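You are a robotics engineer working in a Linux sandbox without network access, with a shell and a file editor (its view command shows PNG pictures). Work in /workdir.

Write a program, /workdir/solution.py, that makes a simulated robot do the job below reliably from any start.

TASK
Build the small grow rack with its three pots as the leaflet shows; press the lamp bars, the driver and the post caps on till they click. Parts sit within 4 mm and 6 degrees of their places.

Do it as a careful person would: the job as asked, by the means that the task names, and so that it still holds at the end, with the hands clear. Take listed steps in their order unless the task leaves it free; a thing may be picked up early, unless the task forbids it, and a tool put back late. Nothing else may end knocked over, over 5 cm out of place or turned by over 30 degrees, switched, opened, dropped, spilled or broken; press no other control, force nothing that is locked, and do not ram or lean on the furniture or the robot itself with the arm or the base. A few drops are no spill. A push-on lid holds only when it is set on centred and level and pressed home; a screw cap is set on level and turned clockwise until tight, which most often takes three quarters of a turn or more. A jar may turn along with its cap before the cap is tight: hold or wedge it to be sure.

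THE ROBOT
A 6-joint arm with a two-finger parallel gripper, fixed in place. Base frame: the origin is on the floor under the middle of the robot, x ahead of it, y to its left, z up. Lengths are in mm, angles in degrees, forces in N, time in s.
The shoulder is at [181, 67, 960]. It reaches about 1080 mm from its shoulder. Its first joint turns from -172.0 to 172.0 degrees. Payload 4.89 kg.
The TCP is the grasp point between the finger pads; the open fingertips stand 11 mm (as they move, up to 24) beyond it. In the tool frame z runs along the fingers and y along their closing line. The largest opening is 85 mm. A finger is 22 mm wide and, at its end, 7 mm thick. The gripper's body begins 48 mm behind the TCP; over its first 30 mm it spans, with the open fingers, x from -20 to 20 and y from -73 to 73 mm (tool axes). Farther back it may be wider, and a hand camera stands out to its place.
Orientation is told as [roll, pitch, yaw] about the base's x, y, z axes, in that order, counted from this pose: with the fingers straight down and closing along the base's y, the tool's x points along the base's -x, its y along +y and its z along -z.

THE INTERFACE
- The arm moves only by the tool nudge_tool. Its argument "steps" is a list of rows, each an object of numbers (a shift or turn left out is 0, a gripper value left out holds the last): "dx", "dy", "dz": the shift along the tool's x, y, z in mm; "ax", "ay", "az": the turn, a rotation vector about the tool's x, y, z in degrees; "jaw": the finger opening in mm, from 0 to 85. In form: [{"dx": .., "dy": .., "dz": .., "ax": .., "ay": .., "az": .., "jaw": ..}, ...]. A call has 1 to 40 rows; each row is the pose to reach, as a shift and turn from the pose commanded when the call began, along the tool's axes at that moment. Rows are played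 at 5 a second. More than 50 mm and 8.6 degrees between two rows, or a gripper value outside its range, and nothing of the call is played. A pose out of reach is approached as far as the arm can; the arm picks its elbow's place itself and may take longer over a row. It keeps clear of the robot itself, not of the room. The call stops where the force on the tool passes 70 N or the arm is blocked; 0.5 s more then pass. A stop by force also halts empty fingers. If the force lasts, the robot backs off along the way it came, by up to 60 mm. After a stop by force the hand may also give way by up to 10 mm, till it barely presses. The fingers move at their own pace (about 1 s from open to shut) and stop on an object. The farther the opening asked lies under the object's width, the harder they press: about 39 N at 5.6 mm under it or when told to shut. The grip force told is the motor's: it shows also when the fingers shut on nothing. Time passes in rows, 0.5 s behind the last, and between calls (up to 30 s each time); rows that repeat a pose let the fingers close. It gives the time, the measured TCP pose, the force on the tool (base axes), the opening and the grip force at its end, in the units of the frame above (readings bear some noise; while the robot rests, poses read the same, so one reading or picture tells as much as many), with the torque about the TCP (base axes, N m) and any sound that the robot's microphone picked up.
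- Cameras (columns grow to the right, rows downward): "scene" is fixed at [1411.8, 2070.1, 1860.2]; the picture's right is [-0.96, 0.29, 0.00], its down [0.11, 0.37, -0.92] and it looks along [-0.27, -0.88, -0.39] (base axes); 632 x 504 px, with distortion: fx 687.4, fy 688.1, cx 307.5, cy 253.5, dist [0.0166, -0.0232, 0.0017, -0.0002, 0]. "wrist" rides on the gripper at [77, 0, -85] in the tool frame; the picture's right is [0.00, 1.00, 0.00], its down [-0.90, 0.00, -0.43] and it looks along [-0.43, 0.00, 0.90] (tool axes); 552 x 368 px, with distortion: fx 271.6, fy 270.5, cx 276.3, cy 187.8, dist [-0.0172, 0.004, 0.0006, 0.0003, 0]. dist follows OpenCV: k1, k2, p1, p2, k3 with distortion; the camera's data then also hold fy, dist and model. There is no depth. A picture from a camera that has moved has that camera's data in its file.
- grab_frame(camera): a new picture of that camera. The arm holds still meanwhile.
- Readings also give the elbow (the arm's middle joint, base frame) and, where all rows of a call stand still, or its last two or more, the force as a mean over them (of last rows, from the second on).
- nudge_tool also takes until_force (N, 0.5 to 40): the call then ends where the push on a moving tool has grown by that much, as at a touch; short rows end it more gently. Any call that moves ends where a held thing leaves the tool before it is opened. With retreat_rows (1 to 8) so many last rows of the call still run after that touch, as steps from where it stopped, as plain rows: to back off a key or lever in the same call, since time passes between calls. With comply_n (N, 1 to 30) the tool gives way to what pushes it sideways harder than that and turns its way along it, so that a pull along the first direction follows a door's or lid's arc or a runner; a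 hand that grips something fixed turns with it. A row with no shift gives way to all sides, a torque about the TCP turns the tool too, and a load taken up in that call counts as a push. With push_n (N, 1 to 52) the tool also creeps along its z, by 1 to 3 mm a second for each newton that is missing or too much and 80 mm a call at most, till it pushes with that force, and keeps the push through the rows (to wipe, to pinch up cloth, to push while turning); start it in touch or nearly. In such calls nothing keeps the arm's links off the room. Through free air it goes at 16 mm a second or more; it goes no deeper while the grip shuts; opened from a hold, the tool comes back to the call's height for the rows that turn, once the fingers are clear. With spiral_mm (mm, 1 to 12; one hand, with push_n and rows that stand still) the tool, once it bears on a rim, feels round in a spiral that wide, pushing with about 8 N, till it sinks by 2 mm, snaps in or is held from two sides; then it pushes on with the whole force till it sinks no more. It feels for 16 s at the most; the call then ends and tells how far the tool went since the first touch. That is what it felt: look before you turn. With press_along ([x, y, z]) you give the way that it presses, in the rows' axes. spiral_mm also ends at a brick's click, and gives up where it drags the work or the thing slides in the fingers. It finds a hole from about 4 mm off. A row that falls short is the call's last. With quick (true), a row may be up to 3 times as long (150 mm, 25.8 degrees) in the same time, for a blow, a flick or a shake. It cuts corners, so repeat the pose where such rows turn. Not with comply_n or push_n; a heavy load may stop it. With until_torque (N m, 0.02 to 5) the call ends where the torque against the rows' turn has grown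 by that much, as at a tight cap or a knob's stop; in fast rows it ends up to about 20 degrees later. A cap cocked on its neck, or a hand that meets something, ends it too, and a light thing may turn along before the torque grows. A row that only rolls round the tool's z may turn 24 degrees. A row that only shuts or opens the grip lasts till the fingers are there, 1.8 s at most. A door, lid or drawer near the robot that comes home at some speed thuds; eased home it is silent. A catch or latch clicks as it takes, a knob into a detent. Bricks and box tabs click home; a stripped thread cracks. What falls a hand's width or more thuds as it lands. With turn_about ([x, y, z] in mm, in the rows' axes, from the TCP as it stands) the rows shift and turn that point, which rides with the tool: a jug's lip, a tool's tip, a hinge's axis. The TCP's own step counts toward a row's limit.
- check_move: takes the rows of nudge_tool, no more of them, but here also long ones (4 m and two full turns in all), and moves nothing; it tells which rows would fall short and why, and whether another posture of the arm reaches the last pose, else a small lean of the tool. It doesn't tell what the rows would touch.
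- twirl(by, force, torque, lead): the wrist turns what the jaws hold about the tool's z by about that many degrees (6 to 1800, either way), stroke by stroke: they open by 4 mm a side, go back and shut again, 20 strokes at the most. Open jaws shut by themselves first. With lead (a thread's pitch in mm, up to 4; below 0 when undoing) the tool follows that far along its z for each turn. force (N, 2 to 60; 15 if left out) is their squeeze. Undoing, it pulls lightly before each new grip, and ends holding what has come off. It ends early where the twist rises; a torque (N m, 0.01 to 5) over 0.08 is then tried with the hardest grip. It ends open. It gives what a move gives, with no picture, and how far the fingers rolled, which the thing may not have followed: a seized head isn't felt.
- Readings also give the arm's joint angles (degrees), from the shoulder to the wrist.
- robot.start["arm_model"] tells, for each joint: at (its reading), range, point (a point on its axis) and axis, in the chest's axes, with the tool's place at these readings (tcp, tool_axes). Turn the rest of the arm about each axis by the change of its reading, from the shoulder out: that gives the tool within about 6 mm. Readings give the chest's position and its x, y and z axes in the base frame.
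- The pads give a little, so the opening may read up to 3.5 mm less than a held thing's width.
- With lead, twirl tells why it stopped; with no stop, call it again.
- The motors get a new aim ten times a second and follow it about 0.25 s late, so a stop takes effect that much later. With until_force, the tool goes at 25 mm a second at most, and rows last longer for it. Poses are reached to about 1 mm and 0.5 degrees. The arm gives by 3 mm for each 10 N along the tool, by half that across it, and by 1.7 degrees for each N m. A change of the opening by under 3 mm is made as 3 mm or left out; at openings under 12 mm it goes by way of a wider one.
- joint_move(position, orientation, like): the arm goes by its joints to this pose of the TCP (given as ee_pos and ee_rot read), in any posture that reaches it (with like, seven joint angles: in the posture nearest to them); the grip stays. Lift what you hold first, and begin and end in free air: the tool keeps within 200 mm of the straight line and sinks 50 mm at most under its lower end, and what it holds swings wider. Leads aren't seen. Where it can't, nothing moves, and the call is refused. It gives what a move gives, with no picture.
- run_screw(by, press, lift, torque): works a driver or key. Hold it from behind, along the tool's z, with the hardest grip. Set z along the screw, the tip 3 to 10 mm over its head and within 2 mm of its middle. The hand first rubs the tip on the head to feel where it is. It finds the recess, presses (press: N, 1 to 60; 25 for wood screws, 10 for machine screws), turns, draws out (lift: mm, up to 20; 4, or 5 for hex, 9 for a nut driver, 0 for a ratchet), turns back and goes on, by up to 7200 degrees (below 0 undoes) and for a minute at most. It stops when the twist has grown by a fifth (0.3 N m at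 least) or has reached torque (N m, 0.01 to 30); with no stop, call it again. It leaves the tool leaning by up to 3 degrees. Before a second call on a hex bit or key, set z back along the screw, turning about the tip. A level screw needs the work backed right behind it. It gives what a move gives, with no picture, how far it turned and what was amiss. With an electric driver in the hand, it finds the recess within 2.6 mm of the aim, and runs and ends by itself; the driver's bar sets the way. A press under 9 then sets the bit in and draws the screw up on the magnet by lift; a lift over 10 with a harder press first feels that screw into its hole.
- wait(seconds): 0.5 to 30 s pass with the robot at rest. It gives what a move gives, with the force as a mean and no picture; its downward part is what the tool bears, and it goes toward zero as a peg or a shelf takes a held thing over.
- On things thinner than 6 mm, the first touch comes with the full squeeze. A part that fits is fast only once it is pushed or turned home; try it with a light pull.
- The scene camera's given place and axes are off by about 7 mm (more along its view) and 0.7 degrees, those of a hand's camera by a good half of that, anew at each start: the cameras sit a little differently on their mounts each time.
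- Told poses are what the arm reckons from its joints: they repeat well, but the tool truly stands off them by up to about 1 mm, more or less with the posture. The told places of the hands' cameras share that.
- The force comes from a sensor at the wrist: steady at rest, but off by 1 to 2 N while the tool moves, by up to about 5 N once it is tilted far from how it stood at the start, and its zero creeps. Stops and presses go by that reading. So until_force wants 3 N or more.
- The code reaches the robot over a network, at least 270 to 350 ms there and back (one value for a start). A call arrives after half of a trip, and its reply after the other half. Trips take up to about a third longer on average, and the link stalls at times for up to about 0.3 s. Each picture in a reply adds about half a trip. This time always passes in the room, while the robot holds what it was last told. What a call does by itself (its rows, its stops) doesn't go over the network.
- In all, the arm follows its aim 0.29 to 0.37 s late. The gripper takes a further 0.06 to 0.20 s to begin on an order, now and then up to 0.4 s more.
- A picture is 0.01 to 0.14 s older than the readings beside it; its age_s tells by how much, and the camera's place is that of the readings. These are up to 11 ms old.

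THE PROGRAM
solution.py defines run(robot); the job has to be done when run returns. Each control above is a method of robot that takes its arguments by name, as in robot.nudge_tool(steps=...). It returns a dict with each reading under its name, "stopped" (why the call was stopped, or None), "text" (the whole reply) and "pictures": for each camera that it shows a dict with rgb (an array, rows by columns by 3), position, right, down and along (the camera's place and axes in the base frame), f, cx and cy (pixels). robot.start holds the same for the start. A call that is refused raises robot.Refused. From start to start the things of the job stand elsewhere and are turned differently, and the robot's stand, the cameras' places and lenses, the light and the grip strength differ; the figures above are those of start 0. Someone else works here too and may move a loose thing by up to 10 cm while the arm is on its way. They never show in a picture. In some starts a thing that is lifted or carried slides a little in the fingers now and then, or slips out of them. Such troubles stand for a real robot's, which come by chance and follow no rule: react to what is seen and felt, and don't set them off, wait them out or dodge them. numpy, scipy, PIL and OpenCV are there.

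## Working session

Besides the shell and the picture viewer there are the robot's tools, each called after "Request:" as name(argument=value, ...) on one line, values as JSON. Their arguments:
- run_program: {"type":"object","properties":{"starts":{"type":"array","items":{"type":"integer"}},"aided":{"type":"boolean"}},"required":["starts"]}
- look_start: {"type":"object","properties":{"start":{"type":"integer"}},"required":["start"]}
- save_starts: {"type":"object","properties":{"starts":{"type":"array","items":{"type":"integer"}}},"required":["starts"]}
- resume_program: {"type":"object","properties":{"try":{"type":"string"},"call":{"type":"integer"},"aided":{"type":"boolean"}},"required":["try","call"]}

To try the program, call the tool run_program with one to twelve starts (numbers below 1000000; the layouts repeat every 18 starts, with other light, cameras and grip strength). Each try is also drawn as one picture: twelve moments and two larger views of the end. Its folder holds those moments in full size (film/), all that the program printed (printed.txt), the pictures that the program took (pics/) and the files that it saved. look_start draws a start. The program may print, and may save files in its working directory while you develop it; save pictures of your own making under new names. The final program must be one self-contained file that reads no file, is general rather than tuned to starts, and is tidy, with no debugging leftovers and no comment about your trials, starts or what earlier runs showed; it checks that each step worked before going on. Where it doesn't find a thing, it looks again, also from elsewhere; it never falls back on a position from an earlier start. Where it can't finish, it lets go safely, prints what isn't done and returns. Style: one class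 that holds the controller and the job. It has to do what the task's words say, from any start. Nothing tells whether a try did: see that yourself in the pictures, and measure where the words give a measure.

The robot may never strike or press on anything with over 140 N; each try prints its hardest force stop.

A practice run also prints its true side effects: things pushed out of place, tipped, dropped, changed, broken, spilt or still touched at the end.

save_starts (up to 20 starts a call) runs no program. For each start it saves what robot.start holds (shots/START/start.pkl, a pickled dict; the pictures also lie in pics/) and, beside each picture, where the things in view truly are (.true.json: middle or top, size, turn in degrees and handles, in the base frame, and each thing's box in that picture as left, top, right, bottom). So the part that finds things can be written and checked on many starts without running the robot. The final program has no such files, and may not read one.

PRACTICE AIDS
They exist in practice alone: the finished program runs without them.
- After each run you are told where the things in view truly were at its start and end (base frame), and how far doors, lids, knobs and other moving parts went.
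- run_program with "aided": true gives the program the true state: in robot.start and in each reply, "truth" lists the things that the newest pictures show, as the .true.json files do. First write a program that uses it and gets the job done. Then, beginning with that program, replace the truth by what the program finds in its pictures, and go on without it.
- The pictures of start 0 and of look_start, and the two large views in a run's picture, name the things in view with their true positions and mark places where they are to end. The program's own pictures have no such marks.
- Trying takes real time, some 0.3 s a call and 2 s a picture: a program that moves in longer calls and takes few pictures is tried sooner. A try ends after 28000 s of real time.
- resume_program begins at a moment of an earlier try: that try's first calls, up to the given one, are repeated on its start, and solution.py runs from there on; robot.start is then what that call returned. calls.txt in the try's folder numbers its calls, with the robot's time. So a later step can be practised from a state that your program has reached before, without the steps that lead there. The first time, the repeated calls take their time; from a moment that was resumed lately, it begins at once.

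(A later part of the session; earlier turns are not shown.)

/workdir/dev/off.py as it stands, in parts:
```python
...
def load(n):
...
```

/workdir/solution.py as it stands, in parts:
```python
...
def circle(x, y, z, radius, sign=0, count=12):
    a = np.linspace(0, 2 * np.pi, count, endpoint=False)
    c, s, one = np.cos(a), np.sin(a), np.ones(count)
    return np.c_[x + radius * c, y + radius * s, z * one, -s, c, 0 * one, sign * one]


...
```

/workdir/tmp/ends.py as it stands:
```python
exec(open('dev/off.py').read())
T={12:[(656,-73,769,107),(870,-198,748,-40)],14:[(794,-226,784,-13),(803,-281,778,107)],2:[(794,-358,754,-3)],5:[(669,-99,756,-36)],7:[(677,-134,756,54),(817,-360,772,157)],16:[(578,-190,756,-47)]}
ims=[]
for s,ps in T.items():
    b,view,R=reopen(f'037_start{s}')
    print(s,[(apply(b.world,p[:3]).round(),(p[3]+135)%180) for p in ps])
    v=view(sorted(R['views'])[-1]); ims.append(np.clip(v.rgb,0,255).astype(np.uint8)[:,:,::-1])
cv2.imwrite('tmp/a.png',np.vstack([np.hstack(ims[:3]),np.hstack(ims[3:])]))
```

Request:
run_program(starts=[190,191,192,193,194,195,196,197,198,199,200,201], aided=false)

```text
start 190: the program ran to its end; ended at 1401 s after 573 calls; force stops 0; side effects: none; picture: runs/063_start190/film.png
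truly, at the start (base frame, mm): drip tray middle [447.0, -611.0, 758.0], turned 0.0 degrees; kale pot middle [587.0, -537.0, 780.0], turned -138.0 degrees; shiso pot middle [460.0, -410.0, 780.0], turned -135.0 degrees; radish pot middle [524.0, -452.0, 780.0], turned -150.0 degrees; chrome post middle [817.0, -60.0, 835.0], turned -135.0 degrees; tapered collar middle [457.0, -304.0, 758.0], turned -144.0 degrees; chrome post middle [863.0, -106.0, 835.0], turned -135.0 degrees; tapered collar middle [525.0, -366.0, 758.0], turned -135.0 degrees; chrome post middle [909.0, -152.0, 835.0], turned -135.0 degrees; tapered collar middle [361.0, -429.0, 758.0], turned 158.0 degrees; chrome post middle [955.0, -198.0, 835.0], turned -135.0 degrees; tapered collar middle [587.0, -412.0, 758.0], turned -47.0 degrees; lamp frame middle [1029.0, -1.0, 760.0], turned -153.0 degrees; lamp bar middle [665.0, -212.0, 763.0], turned -135.0 degrees; lamp bar middle [725.0, -71.0, 760.0], turned 52.0 degrees; clip-on driver middle [665.0, -515.0, 762.0], turned -41.0 degrees
truly, at the end (base frame, mm): drip tray middle [756.0, -303.0, 782.0], turned 45.0 degrees; kale pot middle [807.0, -252.0, 808.0], turned -135.0 degrees; shiso pot middle [756.0, -303.0, 808.0], turned -45.0 degrees; radish pot middle [704.0, -353.0, 808.0], turned -45.0 degrees; chrome post middle [808.0, -165.0, 841.0], turned -135.0 degrees; chrome post middle [617.0, -356.0, 841.0], turned -135.0 degrees; tapered collar middle [617.0, -356.0, 901.0], turned -134.0 degrees; chrome post middle [896.0, -253.0, 841.0], turned -135.0 degrees; tapered collar middle [808.0, -165.0, 901.0], turned 155.0 degrees; chrome post middle [705.0, -443.0, 841.0], turned -135.0 degrees; lamp frame middle [756.0, -304.0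, 906.0], turned 45.0 degrees; lamp bar middle [781.0, -329.0, 920.0], turned 45.0 degrees; lamp bar middle [731.0, -278.0, 920.0], turned 45.0 degrees; clip-on driver middle [756.0, -304.0, 926.0], turned -135.0 degrees; post cap middle [895.0, -253.0, 926.0], turned 135.0 degrees; post cap middle [617.0, -356.0, 926.0], turned -90.0 degrees
Trying again: stopped in row 5: the held thing left the tool.
The rack is built.

start 191: the program ran to its end; ended at 1497 s after 616 calls; force stops 0; side effects: none; picture: runs/063_start191/film.png
truly, at the start (base frame, mm): drip tray middle [448.0, -653.0, 756.0], turned 111.0 degrees; kale pot middle [622.0, -573.0, 780.0], turned -138.0 degrees; shiso pot middle [495.0, -446.0, 780.0], turned -135.0 degrees; radish pot middle [546.0, -506.0, 780.0], turned -89.0 degrees; chrome post middle [852.0, -96.0, 835.0], turned -135.0 degrees; tapered collar middle [489.0, -349.0, 758.0], turned -77.0 degrees; chrome post middle [898.0, -142.0, 835.0], turned -135.0 degrees; tapered collar middle [582.0, -369.0, 758.0], turned 27.0 degrees; chrome post middle [944.0, -188.0, 835.0], turned -135.0 degrees; tapered collar middle [602.0, -444.0, 758.0], turned -135.0 degrees; chrome post middle [990.0, -234.0, 835.0], turned -135.0 degrees; tapered collar middle [645.0, -487.0, 758.0], turned -135.0 degrees; lamp frame middle [1059.0, -4.0, 760.0], turned -118.0 degrees; lamp bar middle [700.0, -248.0, 763.0], turned -135.0 degrees; lamp bar middle [634.0, -157.0, 748.0], turned 44.0 degrees; clip-on driver middle [693.0, -538.0, 762.0], turned -45.0 degrees
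truly, at the end (base frame, mm): drip tray middle [792.0, -340.0, 782.0], turned -135.0 degrees; kale pot middle [843.0, -289.0, 808.0], turned -135.0 degrees; shiso pot middle [792.0, -340.0, 808.0], turned -45.0 degrees; radish pot middle [740.0, -391.0, 808.0], turned 45.0 degrees; chrome post middle [844.0, -201.0, 841.0], turned -135.0 degrees; tapered collar middle [844.0, -201.0, 901.0], turned -78.0 degrees; chrome post middle [653.0, -391.0, 841.0], turned -135.0 degrees; chrome post middle [931.0, -288.0, 841.0], turned -135.0 degrees; tapered collar middle [653.0, -391.0, 901.0], turned -117.0 degrees; chrome post middle [740.0, -479.0, 841.0], turned -165.0 degrees; lamp frame middle [792.0, -339.0, 906.0], turned 45.0 degrees; lamp bar middle [817.0, -365.0, 920.0], turned 45.0 degrees; lamp bar middle [766.0, -314.0, 920.0], turned -135.0 degrees; clip-on driver middle [792.0, -339.0, 926.0], turned -135.0 degrees; post cap middle [653.0, -391.0, 926.0], turned 80.0 degrees; post cap middle [844.0, -201.0, 926.0], turned -7.0 degrees
Trying again: stopped in row 6: the held thing left the tool.
Trying again: stopped in row 4: the held thing left the tool.
The rack is built.

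start 192: the program ran to its end; ended at 1221 s after 509 calls; force stops 0; side effects: none; picture: runs/063_start192/film.png
truly, at the start (base frame, mm): drip tray middle [382.0, -403.0, 758.0], turned -45.0 degrees; kale pot middle [535.0, -421.0, 780.0], turned 88.0 degrees; shiso pot middle [358.0, -222.0, 780.0], turned -46.0 degrees; radish pot middle [453.0, -332.0, 780.0], turned -132.0 degrees; chrome post middle [746.0, 81.0, 835.0], turned -135.0 degrees; tapered collar middle [390.0, -168.0, 758.0], turned 124.0 degrees; chrome post middle [792.0, 35.0, 835.0], turned -135.0 degrees; tapered collar middle [454.0, -225.0, 758.0], turned -135.0 degrees; chrome post middle [838.0, -11.0, 835.0], turned -135.0 degrees; tapered collar middle [496.0, -267.0, 758.0], turned -135.0 degrees; chrome post middle [884.0, -57.0, 835.0], turned -135.0 degrees; tapered collar middle [539.0, -322.0, 758.0], turned -64.0 degrees; lamp frame middle [906.0, 187.0, 760.0], turned 157.0 degrees; lamp bar middle [594.0, -71.0, 763.0], turned -135.0 degrees; lamp bar middle [555.0, -32.0, 763.0], turned -135.0 degrees; clip-on driver middle [587.0, -361.0, 762.0], turned -45.0 degrees
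truly, at the end (base frame, mm): drip tray middle [686.0, -162.0, 782.0], turned 45.0 degrees; kale pot middle [736.0, -111.0, 808.0], turned 45.0 degrees; shiso pot middle [685.0, -162.0, 808.0], turned -134.0 degrees; radish pot middle [634.0, -213.0, 808.0], turned 135.0 degrees; chrome post middle [738.0, -23.0, 841.0], turned -136.0 degrees; tapered collar middle [738.0, -23.0, 901.0], turned 124.0 degrees; chrome post middle [547.0, -215.0, 841.0], turned -135.0 degrees; chrome post middle [825.0, -111.0, 841.0], turned -136.0 degrees; tapered collar middle [547.0, -214.0, 901.0], turned -118.0 degrees; chrome post middle [634.0, -302.0, 841.0], turned -135.0 degrees; lamp frame middle [686.0, -163.0, 906.0], turned -135.0 degrees; lamp bar middle [711.0, -188.0, 920.0], turned 45.0 degrees; lamp bar middle [660.0, -137.0, 920.0], turned 45.0 degrees; clip-on driver middle [686.0, -163.0, 926.0], turned -135.0 degrees; post cap middle [634.0, -302.0, 926.0], turned -169.0 degrees; post cap middle [826.0, -111.0, 926.0], turned -45.0 degrees
The rack is built.

start 193: the program ran to its end; ended at 1283 s after 511 calls; force stops 0; side effects: none; picture: runs/063_start193/film.png
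truly, at the start (base frame, mm): drip tray middle [346.0, -580.0, 758.0], turned -45.0 degrees; kale pot middle [481.0, -573.0, 780.0], turned -138.0 degrees; shiso pot middle [354.0, -445.0, 780.0], turned -135.0 degrees; radish pot middle [417.0, -509.0, 780.0], turned -132.0 degrees; chrome post middle [711.0, -95.0, 835.0], turned -135.0 degrees; tapered collar middle [365.0, -342.0, 758.0], turned -124.0 degrees; chrome post middle [757.0, -141.0, 835.0], turned -135.0 degrees; tapered collar middle [465.0, -370.0, 758.0], turned -34.0 degrees; chrome post middle [803.0, -187.0, 835.0], turned -135.0 degrees; tapered collar middle [461.0, -444.0, 758.0], turned -135.0 degrees; chrome post middle [849.0, -233.0, 835.0], turned -135.0 degrees; tapered collar middle [503.0, -486.0, 758.0], turned -135.0 degrees; lamp frame middle [909.0, -52.0, 760.0], turned 148.0 degrees; lamp bar middle [559.0, -247.0, 763.0], turned -135.0 degrees; lamp bar middle [520.0, -209.0, 763.0], turned -135.0 degrees; clip-on driver middle [552.0, -537.0, 762.0], turned -45.0 degrees
truly, at the end (base frame, mm): drip tray middle [651.0, -339.0, 782.0], turned 45.0 degrees; kale pot middle [701.0, -288.0, 808.0], turned -135.0 degrees; shiso pot middle [650.0, -338.0, 808.0], turned -45.0 degrees; radish pot middle [600.0, -390.0, 808.0], turned -44.0 degrees; chrome post middle [702.0, -200.0, 841.0], turned -136.0 degrees; tapered collar middle [702.0, -200.0, 901.0], turned -120.0 degrees; chrome post middle [511.0, -391.0, 841.0], turned -142.0 degrees; tapered collar middle [511.0, -392.0, 901.0], turned -48.0 degrees; chrome post middle [790.0, -288.0, 841.0], turned -135.0 degrees; chrome post middle [599.0, -479.0, 841.0], turned -135.0 degrees; lamp frame middle [651.0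, -339.0, 906.0], turned -135.0 degrees; lamp bar middle [676.0, -365.0, 920.0], turned 45.0 degrees; lamp bar middle [625.0, -314.0, 920.0], turned -135.0 degrees; clip-on driver middle [651.0, -339.0, 926.0], turned -135.0 degrees; post cap middle [599.0, -479.0, 926.0], turned 112.0 degrees; post cap middle [790.0, -288.0, 926.0], turned 43.0 degrees
The rack is built.

start 194: the program ran to its end; ended at 1557 s after 619 calls; force stops 0; side effects: none; picture: runs/063_start194/film.png
truly, at the start (base frame, mm): drip tray middle [372.0, -638.0, 757.0], turned -114.0 degrees; kale pot middle [516.0, -537.0, 780.0], turned -138.0 degrees; shiso pot middle [378.0, -436.0, 780.0], turned 112.0 degrees; radish pot middle [472.0, -474.0, 780.0], turned -26.0 degrees; chrome post middle [746.0, -60.0, 835.0], turned -135.0 degrees; tapered collar middle [299.0, -384.0, 758.0], turned -15.0 degrees; chrome post middle [792.0, -106.0, 835.0], turned -135.0 degrees; tapered collar middle [454.0, -366.0, 758.0], turned -135.0 degrees; chrome post middle [838.0, -152.0, 835.0], turned -135.0 degrees; tapered collar middle [495.0, -396.0, 758.0], turned 58.0 degrees; chrome post middle [884.0, -198.0, 835.0], turned -135.0 degrees; tapered collar middle [539.0, -451.0, 758.0], turned -135.0 degrees; lamp frame middle [928.0, 62.0, 760.0], turned 51.0 degrees; lamp bar middle [594.0, -212.0, 763.0], turned -135.0 degrees; lamp bar middle [572.0, -182.0, 763.0], turned -135.0 degrees; clip-on driver middle [587.0, -502.0, 762.0], turned -45.0 degrees
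truly, at the end (base frame, mm): drip tray middle [686.0, -304.0, 782.0], turned 45.0 degrees; kale pot middle [736.0, -253.0, 808.0], turned -135.0 degrees; shiso pot middle [686.0, -304.0, 808.0], turned 45.0 degrees; radish pot middle [635.0, -354.0, 808.0], turned -135.0 degrees; chrome post middle [738.0, -165.0, 841.0], turned -135.0 degrees; tapered collar middle [738.0, -165.0, 901.0], turned -17.0 degrees; chrome post middle [547.0, -356.0, 841.0], turned -135.0 degrees; chrome post middle [825.0, -253.0, 841.0], turned -135.0 degrees; tapered collar middle [547.0, -356.0, 901.0], turned 30.0 degrees; chrome post middle [634.0, -443.0, 841.0], turned -135.0 degrees; lamp frame middle [686.0, -304.0, 906.0], turned 45.0 degrees; lamp bar middle [712.0, -329.0, 920.0], turned 45.0 degrees; lamp bar middle [661.0, -278.0, 920.0], turned -135.0 degrees; clip-on driver middle [686.0, -304.0, 926.0], turned -135.0 degrees; post cap middle [547.0, -356.0, 926.0], turned 113.0 degrees; post cap middle [825.0, -252.0, 926.0], turned -165.0 degrees
The rack is built.

start 195: the program ran to its end; ended at 1395 s after 566 calls; force stops 0; side effects: none; picture: runs/063_start195/film.png
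truly, at the start (base frame, mm): drip tray middle [331.0, -659.0, 757.0], turned -98.0 degrees; kale pot middle [481.0, -573.0, 780.0], turned -138.0 degrees; shiso pot middle [313.0, -383.0, 780.0], turned 61.0 degrees; radish pot middle [417.0, -509.0, 780.0], turned -132.0 degrees; chrome post middle [711.0, -95.0, 835.0], turned -135.0 degrees; tapered collar middle [363.0, -299.0, 756.0], turned -34.0 degrees; chrome post middle [757.0, -141.0, 835.0], turned -135.0 degrees; tapered collar middle [414.0, -359.0, 758.0], turned 79.0 degrees; chrome post middle [803.0, -187.0, 835.0], turned -135.0 degrees; tapered collar middle [370.0, -433.0, 758.0], turned -9.0 degrees; chrome post middle [849.0, -233.0, 835.0], turned -135.0 degrees; tapered collar middle [327.0, -468.0, 758.0], turned 178.0 degrees; lamp frame middle [882.0, -22.0, 760.0], turned 162.0 degrees; lamp bar middle [546.0, -252.0, 763.0], turned 51.0 degrees; lamp bar middle [520.0, -209.0, 763.0], turned -135.0 degrees; clip-on driver middle [483.0, -459.0, 762.0], turned -76.0 degrees
truly, at the end (base frame, mm): drip tray middle [651.0, -339.0, 782.0], turned 45.0 degrees; kale pot middle [702.0, -288.0, 808.0], turned -135.0 degrees; shiso pot middle [650.0, -338.0, 808.0], turned -45.0 degrees; radish pot middle [600.0, -389.0, 808.0], turned 135.0 degrees; chrome post middle [702.0, -200.0, 841.0], turned -135.0 degrees; chrome post middle [511.0, -391.0, 841.0], turned -136.0 degrees; chrome post middle [790.0, -288.0, 841.0], turned -135.0 degrees; tapered collar middle [511.0, -391.0, 901.0], turned -12.0 degrees; chrome post middle [599.0, -479.0, 841.0], turned -136.0 degrees; tapered collar middle [702.0, -200.0, 901.0], turned 177.0 degrees; lamp frame middle [650.0, -339.0, 906.0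], turned 45.0 degrees; lamp bar middle [676.0, -365.0, 920.0], turned 45.0 degrees; lamp bar middle [625.0, -314.0, 920.0], turned -135.0 degrees; clip-on driver middle [650.0, -339.0, 926.0], turned -135.0 degrees; post cap middle [599.0, -479.0, 926.0], turned 96.0 degrees; post cap middle [790.0, -288.0, 926.0], turned 41.0 degrees
Trying again: stopped in row 6: the held thing left the tool.
The rack is built.

start 196: the program ran to its end; ended at 1198 s after 523 calls; force stops 0; side effects: none; picture: runs/063_start196/film.png
truly, at the start (base frame, mm): drip tray middle [307.0, -642.0, 757.0], turned -162.0 degrees; kale pot middle [480.0, -542.0, 780.0], turned -136.0 degrees; shiso pot middle [318.0, -410.0, 780.0], turned -135.0 degrees; radish pot middle [382.0, -474.0, 780.0], turned -132.0 degrees; chrome post middle [675.0, -60.0, 835.0], turned -135.0 degrees; tapered collar middle [222.0, -402.0, 758.0], turned -111.0 degrees; chrome post middle [721.0, -106.0, 835.0], turned -135.0 degrees; tapered collar middle [364.0, -330.0, 758.0], turned -3.0 degrees; chrome post middle [767.0, -152.0, 835.0], turned -135.0 degrees; tapered collar middle [426.0, -409.0, 758.0], turned -135.0 degrees; chrome post middle [813.0, -198.0, 835.0], turned -135.0 degrees; tapered collar middle [468.0, -451.0, 758.0], turned -135.0 degrees; lamp frame middle [916.0, -37.0, 760.0], turned -42.0 degrees; lamp bar middle [523.0, -212.0, 763.0], turned -135.0 degrees; lamp bar middle [484.0, -173.0, 763.0], turned -135.0 degrees; clip-on driver middle [537.0, -499.0, 762.0], turned 132.0 degrees
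truly, at the end (base frame, mm): drip tray middle [615.0, -304.0, 782.0], turned -135.0 degrees; kale pot middle [665.0, -252.0, 808.0], turned -135.0 degrees; shiso pot middle [614.0, -303.0, 808.0], turned 135.0 degrees; radish pot middle [562.0, -355.0, 808.0], turned 135.0 degrees; chrome post middle [666.0, -165.0, 841.0], turned -135.0 degrees; tapered collar middle [666.0, -165.0, 902.0], turned -113.0 degrees; chrome post middle [476.0, -356.0, 841.0], turned -140.0 degrees; chrome post middle [755.0, -253.0, 841.0], turned -135.0 degrees; tapered collar middle [476.0, -356.0, 901.0], turned -119.0 degrees; chrome post middle [564.0, -443.0, 841.0], turned -135.0 degrees; lamp frame middle [615.0, -304.0, 906.0], turned -135.0 degrees; lamp bar middle [640.0, -330.0, 920.0], turned -135.0 degrees; lamp bar middle [590.0, -279.0, 920.0], turned 45.0 degrees; clip-on driver middle [615.0, -304.0, 926.0], turned 45.0 degrees; post cap middle [564.0, -443.0, 926.0], turned -107.0 degrees; post cap middle [755.0, -253.0, 926.0], turned 93.0 degrees
The rack is built.

start 197: the program ran to its end; ended at 1226 s after 504 calls; force stops 0; side effects: none; picture: runs/063_start197/film.png
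truly, at the start (base frame, mm): drip tray middle [344.0, -646.0, 758.0], turned 141.0 degrees; kale pot middle [470.0, -599.0, 780.0], turned 22.0 degrees; shiso pot middle [334.0, -407.0, 780.0], turned -140.0 degrees; radish pot middle [417.0, -509.0, 780.0], turned -132.0 degrees; chrome post middle [711.0, -95.0, 835.0], turned -135.0 degrees; tapered collar middle [376.0, -359.0, 758.0], turned -135.0 degrees; chrome post middle [757.0, -141.0, 835.0], turned -135.0 degrees; tapered collar middle [419.0, -402.0, 758.0], turned -135.0 degrees; chrome post middle [803.0, -187.0, 835.0], turned -135.0 degrees; tapered collar middle [291.0, -489.0, 758.0], turned 77.0 degrees; chrome post middle [849.0, -233.0, 835.0], turned -135.0 degrees; tapered collar middle [503.0, -486.0, 758.0], turned -135.0 degrees; lamp frame middle [859.0, -60.0, 760.0], turned -45.0 degrees; lamp bar middle [559.0, -247.0, 763.0], turned -135.0 degrees; lamp bar middle [448.0, -202.0, 748.0], turned -136.0 degrees; clip-on driver middle [568.0, -561.0, 762.0], turned 20.0 degrees
truly, at the end (base frame, mm): drip tray middle [652.0, -339.0, 782.0], turned -135.0 degrees; kale pot middle [703.0, -288.0, 808.0], turned 45.0 degrees; shiso pot middle [652.0, -338.0, 808.0], turned 135.0 degrees; radish pot middle [601.0, -389.0, 808.0], turned 135.0 degrees; chrome post middle [702.0, -200.0, 841.0], turned -135.0 degrees; chrome post middle [511.0, -391.0, 841.0], turned -135.0 degrees; tapered collar middle [511.0, -391.0, 901.0], turned -134.0 degrees; chrome post middle [790.0, -288.0, 841.0], turned -135.0 degrees; tapered collar middle [702.0, -201.0, 901.0], turned 80.0 degrees; chrome post middle [599.0, -479.0, 841.0], turned -135.0 degrees; lamp frame middle [651.0, -340.0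, 906.0], turned 45.0 degrees; lamp bar middle [676.0, -365.0, 920.0], turned -135.0 degrees; lamp bar middle [625.0, -314.0, 920.0], turned -135.0 degrees; clip-on driver middle [651.0, -340.0, 926.0], turned 45.0 degrees; post cap middle [790.0, -288.0, 926.0], turned 44.0 degrees; post cap middle [511.0, -391.0, 926.0], turned -134.0 degrees
The rack is built.

start 198: the program ran to its end; ended at 1414 s after 575 calls; force stops 0; side effects: none; picture: runs/063_start198/film.png
truly, at the start (base frame, mm): drip tray middle [437.0, -655.0, 756.0], turned -125.0 degrees; kale pot middle [622.0, -573.0, 780.0], turned -138.0 degrees; shiso pot middle [495.0, -446.0, 780.0], turned -135.0 degrees; radish pot middle [452.0, -393.0, 780.0], turned -44.0 degrees; chrome post middle [852.0, -96.0, 835.0], turned -135.0 degrees; tapered collar middle [479.0, -337.0, 758.0], turned 85.0 degrees; chrome post middle [898.0, -142.0, 835.0], turned -135.0 degrees; tapered collar middle [560.0, -402.0, 758.0], turned -135.0 degrees; chrome post middle [944.0, -188.0, 835.0], turned -135.0 degrees; tapered collar middle [616.0, -442.0, 758.0], turned 63.0 degrees; chrome post middle [990.0, -234.0, 835.0], turned -135.0 degrees; tapered collar middle [518.0, -509.0, 758.0], turned -110.0 degrees; lamp frame middle [1059.0, -31.0, 760.0], turned 71.0 degrees; lamp bar middle [700.0, -248.0, 763.0], turned -135.0 degrees; lamp bar middle [671.0, -127.0, 754.0], turned 53.0 degrees; clip-on driver middle [693.0, -538.0, 762.0], turned -45.0 degrees
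truly, at the end (base frame, mm): drip tray middle [792.0, -339.0, 782.0], turned 45.0 degrees; kale pot middle [842.0, -288.0, 808.0], turned -135.0 degrees; shiso pot middle [791.0, -339.0, 808.0], turned 136.0 degrees; radish pot middle [740.0, -390.0, 808.0], turned -135.0 degrees; chrome post middle [843.0, -201.0, 841.0], turned -135.0 degrees; chrome post middle [653.0, -391.0, 841.0], turned -135.0 degrees; tapered collar middle [652.0, -391.0, 901.0], turned -135.0 degrees; chrome post middle [931.0, -288.0, 841.0], turned -120.0 degrees; chrome post middle [740.0, -479.0, 841.0], turned -151.0 degrees; tapered collar middle [843.0, -201.0, 901.0], turned -107.0 degrees; lamp frame middle [792.0, -339.0, 906.0], turned 45.0 degrees; lamp bar middle [817.0, -365.0, 920.0], turned 45.0 degrees; lamp bar middle [766.0, -314.0, 920.0], turned 45.0 degrees; clip-on driver middle [792.0, -339.0, 926.0], turned -135.0 degrees; post cap middle [931.0, -288.0, 926.0], turned 15.0 degrees; post cap middle [653.0, -391.0, 926.0], turned -89.0 degrees
Trying again: the collar isn't where it was seen.
The rack is built.

start 199: the program ran to its end; ended at 1247 s after 508 calls; force stops 0; side effects: none; picture: runs/063_start199/film.png
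truly, at the start (base frame, mm): drip tray middle [376.0, -544.0, 758.0], turned 93.0 degrees; kale pot middle [516.0, -467.0, 780.0], turned -138.0 degrees; shiso pot middle [378.0, -320.0, 780.0], turned -12.0 degrees; radish pot middle [439.0, -385.0, 780.0], turned 98.0 degrees; chrome post middle [746.0, 11.0, 835.0], turned -135.0 degrees; tapered collar middle [312.0, -388.0, 758.0], turned 126.0 degrees; chrome post middle [792.0, -35.0, 835.0], turned -135.0 degrees; tapered collar middle [290.0, -344.0, 758.0], turned -47.0 degrees; chrome post middle [838.0, -81.0, 835.0], turned -135.0 degrees; tapered collar middle [496.0, -338.0, 758.0], turned -135.0 degrees; chrome post middle [884.0, -127.0, 835.0], turned -135.0 degrees; tapered collar middle [539.0, -380.0, 758.0], turned -135.0 degrees; lamp frame middle [943.0, 129.0, 760.0], turned 171.0 degrees; lamp bar middle [578.0, -144.0, 763.0], turned 42.0 degrees; lamp bar middle [581.0, 10.0, 748.0], turned 49.0 degrees; clip-on driver middle [608.0, -430.0, 762.0], turned -70.0 degrees
truly, at the end (base frame, mm): drip tray middle [686.0, -233.0, 782.0], turned -135.0 degrees; kale pot middle [736.0, -182.0, 808.0], turned -135.0 degrees; shiso pot middle [685.0, -233.0, 808.0], turned -134.0 degrees; radish pot middle [634.0, -283.0, 808.0], turned 46.0 degrees; chrome post middle [738.0, -94.0, 841.0], turned -135.0 degrees; chrome post middle [546.0, -285.0, 841.0], turned -135.0 degrees; tapered collar middle [737.0, -94.0, 901.0], turned -45.0 degrees; chrome post middle [825.0, -182.0, 841.0], turned -135.0 degrees; tapered collar middle [546.0, -285.0, 901.0], turned -119.0 degrees; chrome post middle [634.0, -373.0, 841.0], turned -134.0 degrees; lamp frame middle [686.0, -233.0, 906.0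], turned -135.0 degrees; lamp bar middle [711.0, -259.0, 920.0], turned 45.0 degrees; lamp bar middle [660.0, -208.0, 920.0], turned -135.0 degrees; clip-on driver middle [686.0, -233.0, 926.0], turned -135.0 degrees; post cap middle [634.0, -373.0, 926.0], turned -143.0 degrees; post cap middle [825.0, -182.0, 926.0], turned 69.0 degrees
The rack is built.

start 200: the program ran to its end; ended at 1355 s after 549 calls; force stops 0; side effects: none; picture: runs/063_start200/film.png
truly, at the start (base frame, mm): drip tray middle [276.0, -690.0, 756.0], turned -31.0 degrees; kale pot middle [443.0, -634.0, 780.0], turned 136.0 degrees; shiso pot middle [327.0, -499.0, 780.0], turned 55.0 degrees; radish pot middle [382.0, -544.0, 780.0], turned -132.0 degrees; chrome post middle [675.0, -131.0, 835.0], turned -135.0 degrees; chrome post middle [721.0, -177.0, 835.0], turned -135.0 degrees; tapered collar middle [396.0, -380.0, 758.0], turned 136.0 degrees; chrome post middle [767.0, -223.0, 835.0], turned -135.0 degrees; tapered collar middle [219.0, -499.0, 758.0], turned -63.0 degrees; chrome post middle [813.0, -269.0, 835.0], turned -135.0 degrees; tapered collar middle [468.0, -522.0, 758.0], turned -135.0 degrees; lamp frame middle [890.0, -44.0, 760.0], turned 172.0 degrees; lamp bar middle [523.0, -283.0, 763.0], turned -135.0 degrees; lamp bar middle [458.0, -170.0, 750.0], turned 50.0 degrees; clip-on driver middle [516.0, -573.0, 762.0], turned -45.0 degrees; post cap middle [639.0, -195.0, 756.0], turned -3.0 degrees
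truly, at the end (base frame, mm): drip tray middle [616.0, -375.0, 782.0], turned 45.0 degrees; kale pot middle [667.0, -324.0, 808.0], turned 135.0 degrees; shiso pot middle [616.0, -374.0, 808.0], turned 135.0 degrees; radish pot middle [565.0, -426.0, 808.0], turned -45.0 degrees; chrome post middle [667.0, -236.0, 841.0], turned -135.0 degrees; chrome post middle [476.0, -427.0, 841.0], turned -135.0 degrees; tapered collar middle [476.0, -427.0, 901.0], turned 136.0 degrees; chrome post middle [754.0, -323.0, 841.0], turned -136.0 degrees; tapered collar middle [667.0, -236.0, 901.0], turned -65.0 degrees; chrome post middle [564.0, -514.0, 841.0], turned -135.0 degrees; lamp frame middle [615.0, -374.0, 906.0], turned 45.0 degrees; lamp bar middle [640.0, -400.0, 920.0], turned -135.0 degrees; lamp bar middle [590.0, -349.0, 920.0], turned 45.0 degrees; clip-on driver middle [615.0, -374.0, 926.0], turned -135.0 degrees; post cap middle [476.0, -427.0, 926.0], turned -37.0 degrees; post cap middle [754.0, -323.0, 926.0], turned -50.0 degrees
Trying again: the cap isn't where it was seen.
The rack is built.

start 201: the program ran to its end; ended at 1270 s after 513 calls; force stops 0; side effects: none; picture: runs/063_start201/film.png
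truly, at the start (base frame, mm): drip tray middle [363.0, -557.0, 756.0], turned -36.0 degrees; kale pot middle [528.0, -507.0, 780.0], turned 86.0 degrees; shiso pot middle [309.0, -366.0, 780.0], turned 159.0 degrees; radish pot middle [452.0, -385.0, 780.0], turned -137.0 degrees; chrome post middle [746.0, 11.0, 835.0], turned -135.0 degrees; tapered collar middle [412.0, -253.0, 758.0], turned -135.0 degrees; chrome post middle [792.0, -35.0, 835.0], turned -135.0 degrees; tapered collar middle [445.0, -223.0, 758.0], turned 59.0 degrees; chrome post middle [838.0, -81.0, 835.0], turned -135.0 degrees; tapered collar middle [496.0, -338.0, 758.0], turned -135.0 degrees; chrome post middle [884.0, -127.0, 835.0], turned -135.0 degrees; tapered collar middle [385.0, -347.0, 758.0], turned 24.0 degrees; lamp frame middle [940.0, 119.0, 760.0], turned 13.0 degrees; lamp bar middle [594.0, -141.0, 763.0], turned -135.0 degrees; lamp bar middle [555.0, -103.0, 763.0], turned -135.0 degrees; clip-on driver middle [573.0, -421.0, 762.0], turned 30.0 degrees
truly, at the end (base frame, mm): drip tray middle [686.0, -233.0, 782.0], turned 45.0 degrees; kale pot middle [737.0, -182.0, 808.0], turned 46.0 degrees; shiso pot middle [687.0, -232.0, 808.0], turned 46.0 degrees; radish pot middle [636.0, -284.0, 808.0], turned 135.0 degrees; chrome post middle [738.0, -94.0, 841.0], turned -135.0 degrees; chrome post middle [547.0, -285.0, 841.0], turned -135.0 degrees; tapered collar middle [546.0, -285.0, 901.0], turned 28.0 degrees; chrome post middle [825.0, -182.0, 841.0], turned -130.0 degrees; chrome post middle [634.0, -373.0, 841.0], turned -136.0 degrees; tapered collar middle [738.0, -94.0, 901.0], turned 22.0 degrees; lamp frame middle [686.0, -233.0, 906.0], turned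 -135.0 degrees; lamp bar middle [711.0, -258.0, 920.0], turned 45.0 degrees; lamp bar middle [660.0, -207.0, 920.0], turned 45.0 degrees; clip-on driver middle [686.0, -233.0, 926.0], turned 45.0 degrees; post cap middle [546.0, -285.0, 926.0], turned -26.0 degrees; post cap middle [738.0, -94.0, 926.0], turned -132.0 degrees
The rack is built.
```

View /workdir/runs/063_start191/film.png

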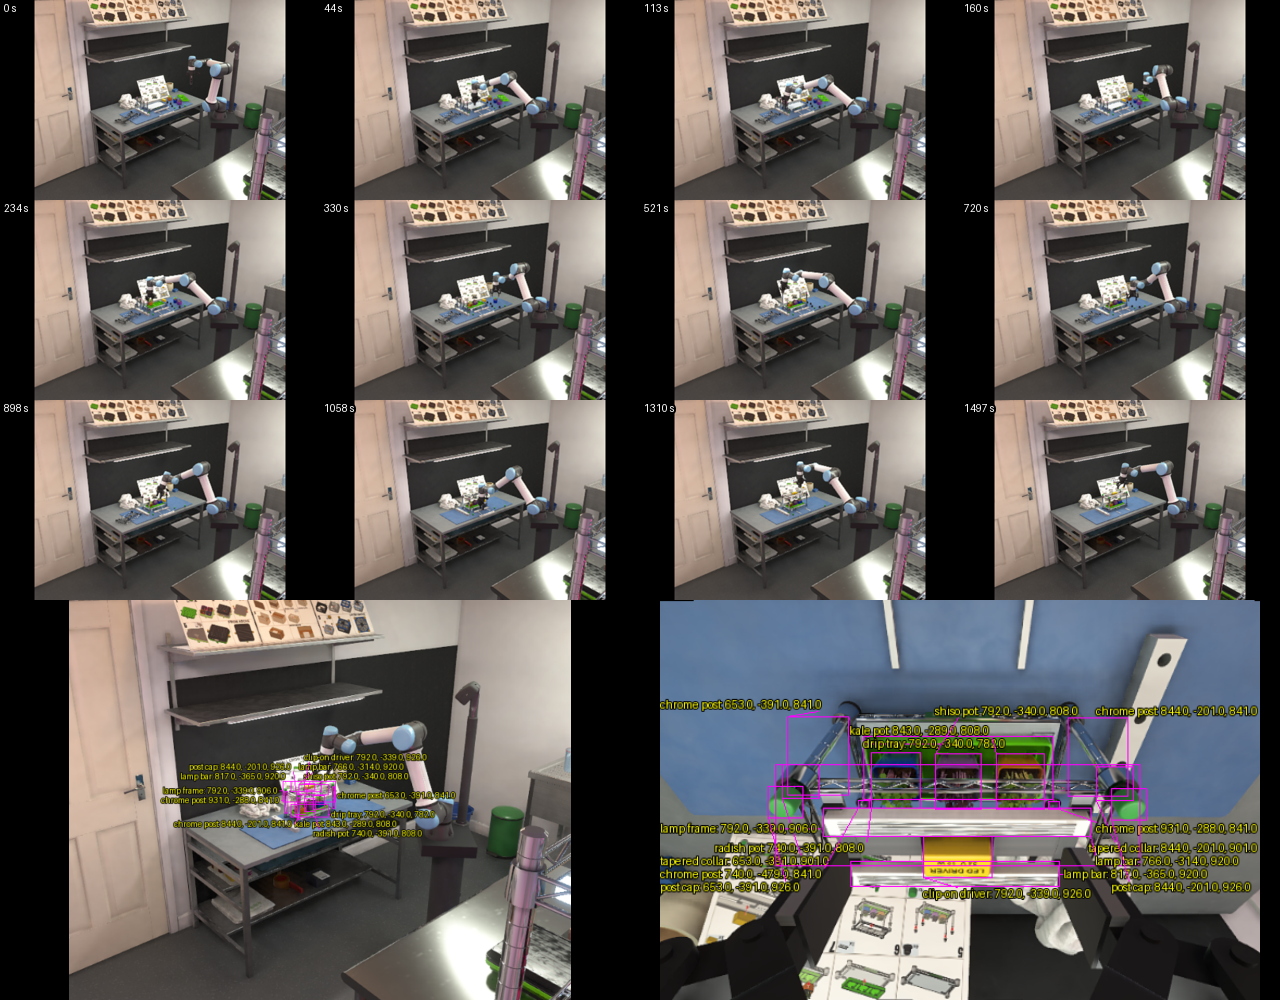

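```bash
cd /workdir && ls runs/063_start191 runs/063_start191/film && ls runs/063_start191/pics | tail -5 && cat dev/ends.py && tail -30 runs/063_start191/calls.txt | cut -c1-220 && python3 -c "
from PIL import Image
import glob
for f in sorted(glob.glob('runs/063_start191/film/*.png')): print(f, Image.open(f).size)
print(Image.open('runs/063_start191/film.png').size)"
```

```text
runs/063_start191:
calls.txt
film
film.png
pics
printed.txt
solution.py

runs/063_start191/film:
00_0s.png
01_44s.png
02_113s.png
03_160s.png
04_234s.png
05_330s.png
06_521s.png
07_720s.png
08_898s.png
09_1058s.png
10_1310s.png
11_1497s.png
659_wrist.png
663_wrist.json
663_wrist.png
665_wrist.json
665_wrist.png
import sys,glob,cv2,numpy as np
run=sys.argv[1]; ims=[]
for d in sorted(glob.glob(f'runs/{run}_start*')):
    p=sorted(glob.glob(d+'/pics/*_wrist.png'),key=lambda s:int(s.split('/')[-1].split('_')[0]))[-1]
    im=cv2.imread(p)[60:300,90:460].copy()
    cv2.putText(im,d.split('start')[-1],(3,16),0,0.6,(0,255,255),2); ims.append(im)
while len(ims)%3: ims.append(0*ims[0])
cv2.imwrite('tmp/ends.png',np.vstack([np.hstack(ims[i:i+3]) for i in range(0,len(ims),3)]))
587 1434.4 s nudge_tool
588 1435.7 s nudge_tool
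589 1437.6 s nudge_tool
590 1439.5 s nudge_tool
591 1444.3 s nudge_tool
592 1446.3 s nudge_tool
593 1446.7 s grab_frame
594 1451.3 s nudge_tool
595 1451.7 s grab_frame
596 1454.3 s nudge_tool
597 1454.7 s grab_frame
598 1458.3 s nudge_tool
599 1463.1 s nudge_tool
600 1463.5 s grab_frame
601 1466.1 s nudge_tool
602 1468.1 s nudge_tool
603 1470.0 s nudge_tool
604 1470.3 s grab_frame
605 1474.1 s nudge_tool
606 1474.4 s grab_frame
607 1476.3 s nudge_tool
608 1480.2 s nudge_tool
609 1482.8 s nudge_tool
610 1484.1 s nudge_tool
611 1487.3 s nudge_tool
612 1488.6 s nudge_tool
613 1490.5 s nudge_tool
614 1492.5 s nudge_tool
615 1494.5 s nudge_tool
616 1496.8 s nudge_tool
runs/063_start191/film/00_0s.png (640, 400)
runs/063_start191/film/01_44s.png (640, 400)
runs/063_start191/film/02_113s.png (640, 400)
runs/063_start191/film/03_160s.png (640, 400)
runs/063_start191/film/04_234s.png (640, 400)
runs/063_start191/film/05_330s.png (640, 400)
runs/063_start191/film/06_521s.png (640, 400)
runs/063_start191/film/07_720s.png (640, 400)
runs/063_start191/film/08_898s.png (640, 400)
runs/063_start191/film/09_1058s.png (640, 400)
runs/063_start191/film/10_1310s.png (640, 400)
runs/063_start191/film/11_1497s.png (640, 400)
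(1280, 1000)
```

```bash
cd /workdir && python3 - <<'E'
import glob,cv2,numpy as np
ds=sorted(glob.glob('runs/063_start*'))
for k in range(2):
    rows=[]
    for d in ds[6*k:6*k+6]:
        ps=sorted(glob.glob(d+'/pics/*_wrist.png'),key=lambda s:int(s.split('/')[-1].split('_')[0]))[-2:]
        ims=[cv2.resize(cv2.imread(p),None,fx=0.75,fy=0.75,interpolation=cv2.INTER_AREA) for p in ps]
        cv2.putText(ims[0],d.split('start')[-1],(3,16),0,0.6,(0,255,255),2)
        rows.append(np.hstack(ims))
    cv2.imwrite(f'tmp/last{k}.png',np.vstack([np.hstack(rows[i:i+2]) for i in range(0,6,2)]))
E
grep -n "def run\|def build\|def place\|def press\|def seat\|def verify\|def check\|click" solution.py | head -40; sed -n '/    def run(self/,$p' solution.py | head -80
```

```text
419:def step(name, carrier, place, entry, clicks=False):
424:    return SimpleNamespace(name=name, carrier=carrier, place=place, entry=entry, clicks=clicks)
453:        self.clicked = False
582:        self.clicked |= any(line.startswith("heard") and ("snap" in line or "click" in line)
1432:    def check_hold(self):
1574:    def insert(self, goal, entry, clicks=False):
1578:        self.clicked = False
1583:            if clicks and self.height_over(goal) < entry - 1.5 + 2 * slack:
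1588:            if self.height_over(goal) < 3 + slack * (not clicks) or clicks and self.clicked:
1593:    def press(self, way):
1594:        """Presses down over a way, harder and harder, until a click is heard."""
1597:            if not self.clicked:
1600:    def press_home(self, part):
1601:        """Presses a part that lies in its place with the shut fingers until it clicks."""
1606:            if takes and not self.clicked:
1612:        if not self.clicked:
1613:            raise self.Failed(f"the {part.name} hasn't clicked")
1734:    def build_in(self, step):
1742:        self.insert(plan.end, step.entry, step.clicks)
1744:        if step.clicks and self.clicked:
1748:            if step.clicks:
1768:    def build(self):
1785:def run(robot):
```

View /workdir/tmp/last0.png

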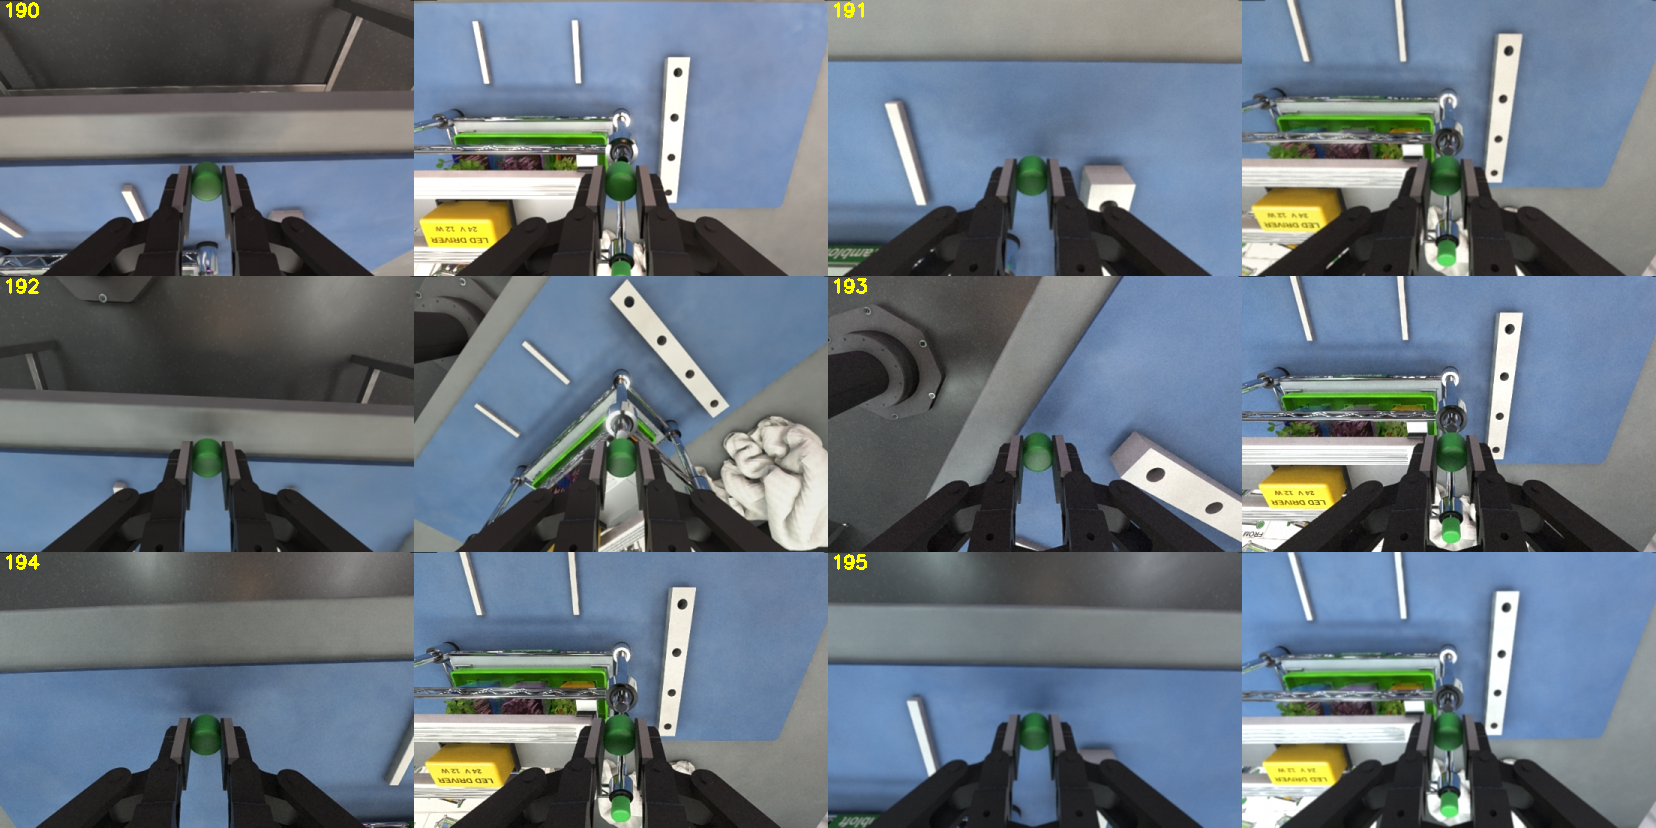

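View /workdir/tmp/last1.png

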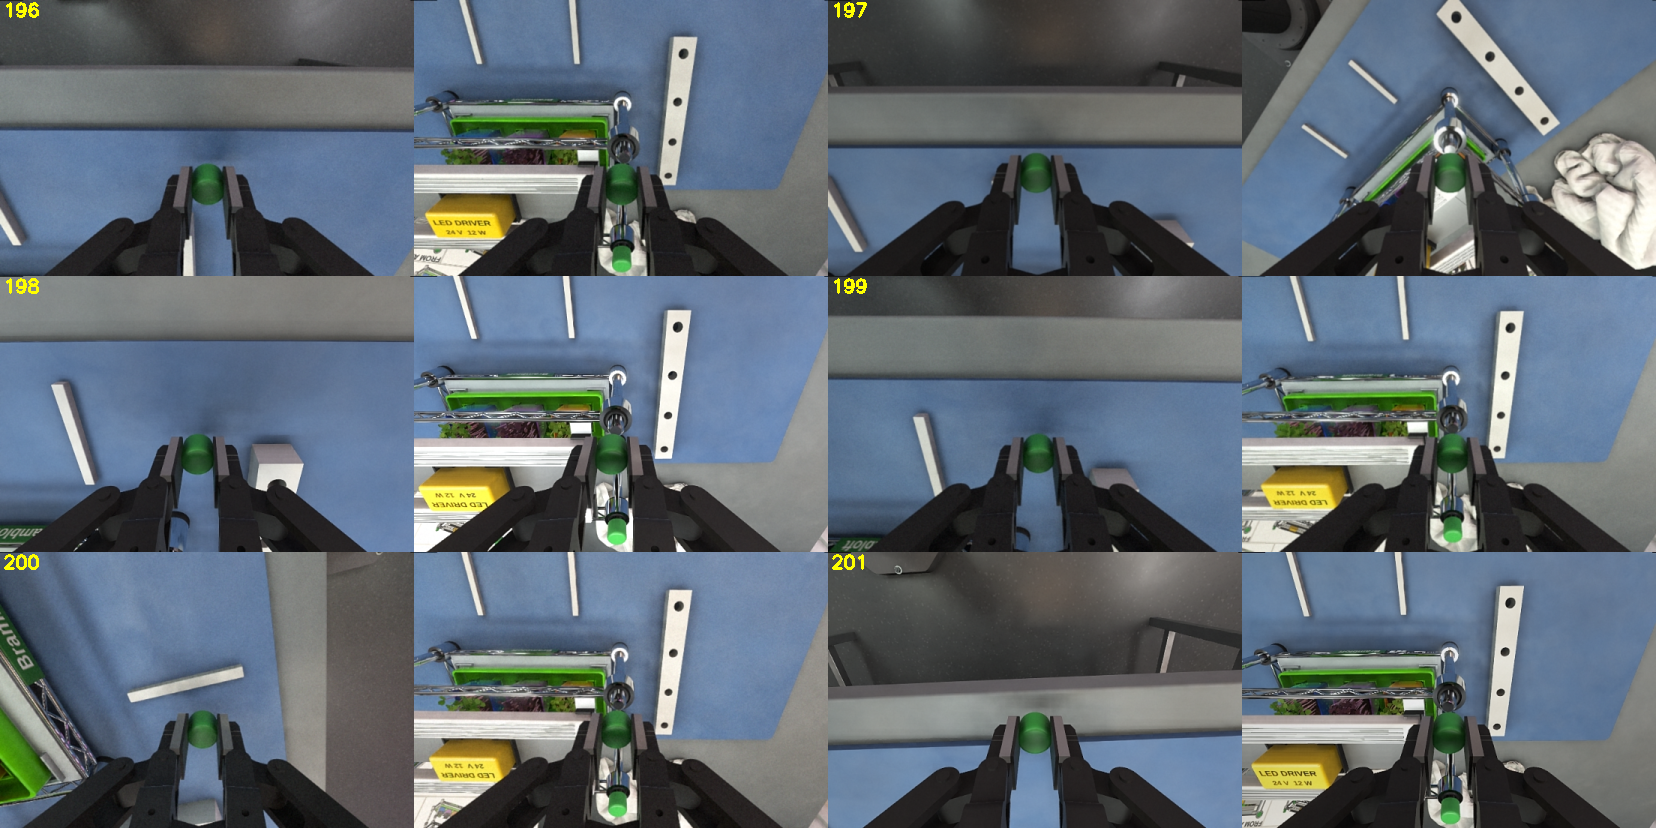

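```bash
cd /workdir && cat runs/063_start190/pics/$(ls runs/063_start190/pics | grep wrist.json | tail -1); echo; python3 - <<'E'
import glob,cv2,json,numpy as np
mid={190:(756,-304),191:(792,-339),192:(686,-163),193:(651,-339),194:(686,-304),195:(650,-339),196:(615,-304),197:(651,-340),198:(792,-339),199:(686,-233),200:(615,-374),201:(686,-233)}
rows=[]
for s,(x,y) in mid.items():
    d=f'runs/063_start{s}'
    ps=sorted(glob.glob(d+'/pics/*_wrist.png'),key=lambda s:int(s.split('/')[-1].split('_')[0]))[::-1]
    tiles=[]
    for off in ((139.5,51),(-51.5,-139.5)):
        P=np.array([x+off[0],y+off[1],926.])
        tile=np.zeros((150,150,3),np.uint8)
        for p in ps[:30]:
            c=json.load(open(p[:-3]+'json'))
            v=P-np.array(c['position']); z=v@c['along']
            if z<30: continue
            f=c.get('f',c.get('fx'))
            u,w=c['cx']+f*(v@c['right'])/z,c['cy']+f*(v@c['down'])/z
            if not(8<u<544 and 8<w<362): continue
            im=cv2.imread(p)
            patch=cv2.getRectSubPix(im,(5,5),(u,w)).reshape(-1,3).mean(0)
            if patch[1]>1.25*patch[2] and patch[1]>1.1*patch[0] and patch[1]>60:
                tile=cv2.resize(cv2.getRectSubPix(im,(75,75),(u,w)),(150,150),interpolation=cv2.INTER_CUBIC)
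                cv2.circle(tile,(75,75),2,(0,0,255),-1)
                cv2.putText(tile,p.split('/')[-1][:3]+'/'+ps[0].split('/')[-1][:3],(3,14),0,0.45,(0,255,255),1)
                break
        tiles.append(tile)
    end=cv2.imread(d+'/film.png')[690:900,730:1190]
    end=cv2.resize(end,(329,150),interpolation=cv2.INTER_AREA)
    cv2.putText(end,str(s),(3,16),0,0.6,(0,0,255),2)
    rows.append(np.hstack([end]+tiles))
cv2.imwrite('tmp/caps.png',np.vstack([np.hstack(rows[i:i+2]) for i in range(0,12,2)]))
E
sed -n 1734,1786p solution.py; cmp solution.py runs/063_start190/solution.py && echo same file
```

```text
{"position": [763.4, -120.8, 1075.6], "right": [0.7087, 0.7055, -0.0039], "down": [0.6733, -0.6747, 0.3024], "along": [0.2106, -0.217, -0.9532], "f": 271.6, "cx": 276.3, "cy": 187.8, "fy": 270.5, "dist": [-0.0172, 0.004, 0.0006, 0.0003, 0], "model": "radial", "age_s": 0.035}
    def build_in(self, step):
        """Does a step of the leaflet and gives the part that it took."""
        self.survey()
        carrier = self.done[step.carrier].pose
        goal = (carrier if carrier[0, 0] > 0 else carrier @ turn(Z, 180)) @ step.place
        plan = self.fetch(step, goal)
        part = self.held
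        self.landings = [(step.name, shift(z=z) @ plan.end) for z in (0, step.entry)]
        self.insert(plan.end, step.entry, step.clicks)
        self.let_go(plan.release)
        if step.clicks and self.clicked:
            part.pose = plan.end
        else:
            self.confirm(part, plan.end)
            if step.clicks:
                self.press_home(part)
        part.built_in, self.landings = True, []
        return part

    def persist(self, action, *arguments):
        """Does something; after a mishap it frees the hand and tries again, with everything to be found anew."""
        for attempt in range(1, ATTEMPTS + 1):
            self.strictness = 1.06 - 0.06 * attempt
            try:
                return action(*arguments)
            except self.MISHAPS as trouble:
                with suppress(*self.MISHAPS):
                    self.free_hand()
                self.uncharted = UNCHARTED
                if attempt == ATTEMPTS:
                    raise
                print(f"Trying again: {trouble}.")
        return None

    def build(self):
        try:
            self.persist(self.calibrate)
            for label, step in LEAFLET.items():
                if label in ("tray", "post 1", "frame"):
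                    with suppress(*self.MISHAPS):
                        self.persist(self.tidy)
                if label == "post 1":
                    self.reference = self.persist(self.look, WATCHING_LOOKS)
                self.done[label] = self.persist(self.build_in, step)
            print("The rack is built.")
        except self.MISHAPS as trouble:
            print(f"Stopped: {trouble}. Not done: {', '.join(label for label in LEAFLET if label not in self.done)}.")
        with suppress(*self.MISHAPS):
            self.stand_off(100 * Z, 330, 90, 40)


def run(robot):
    RackBuilder(robot).build()
same file
```

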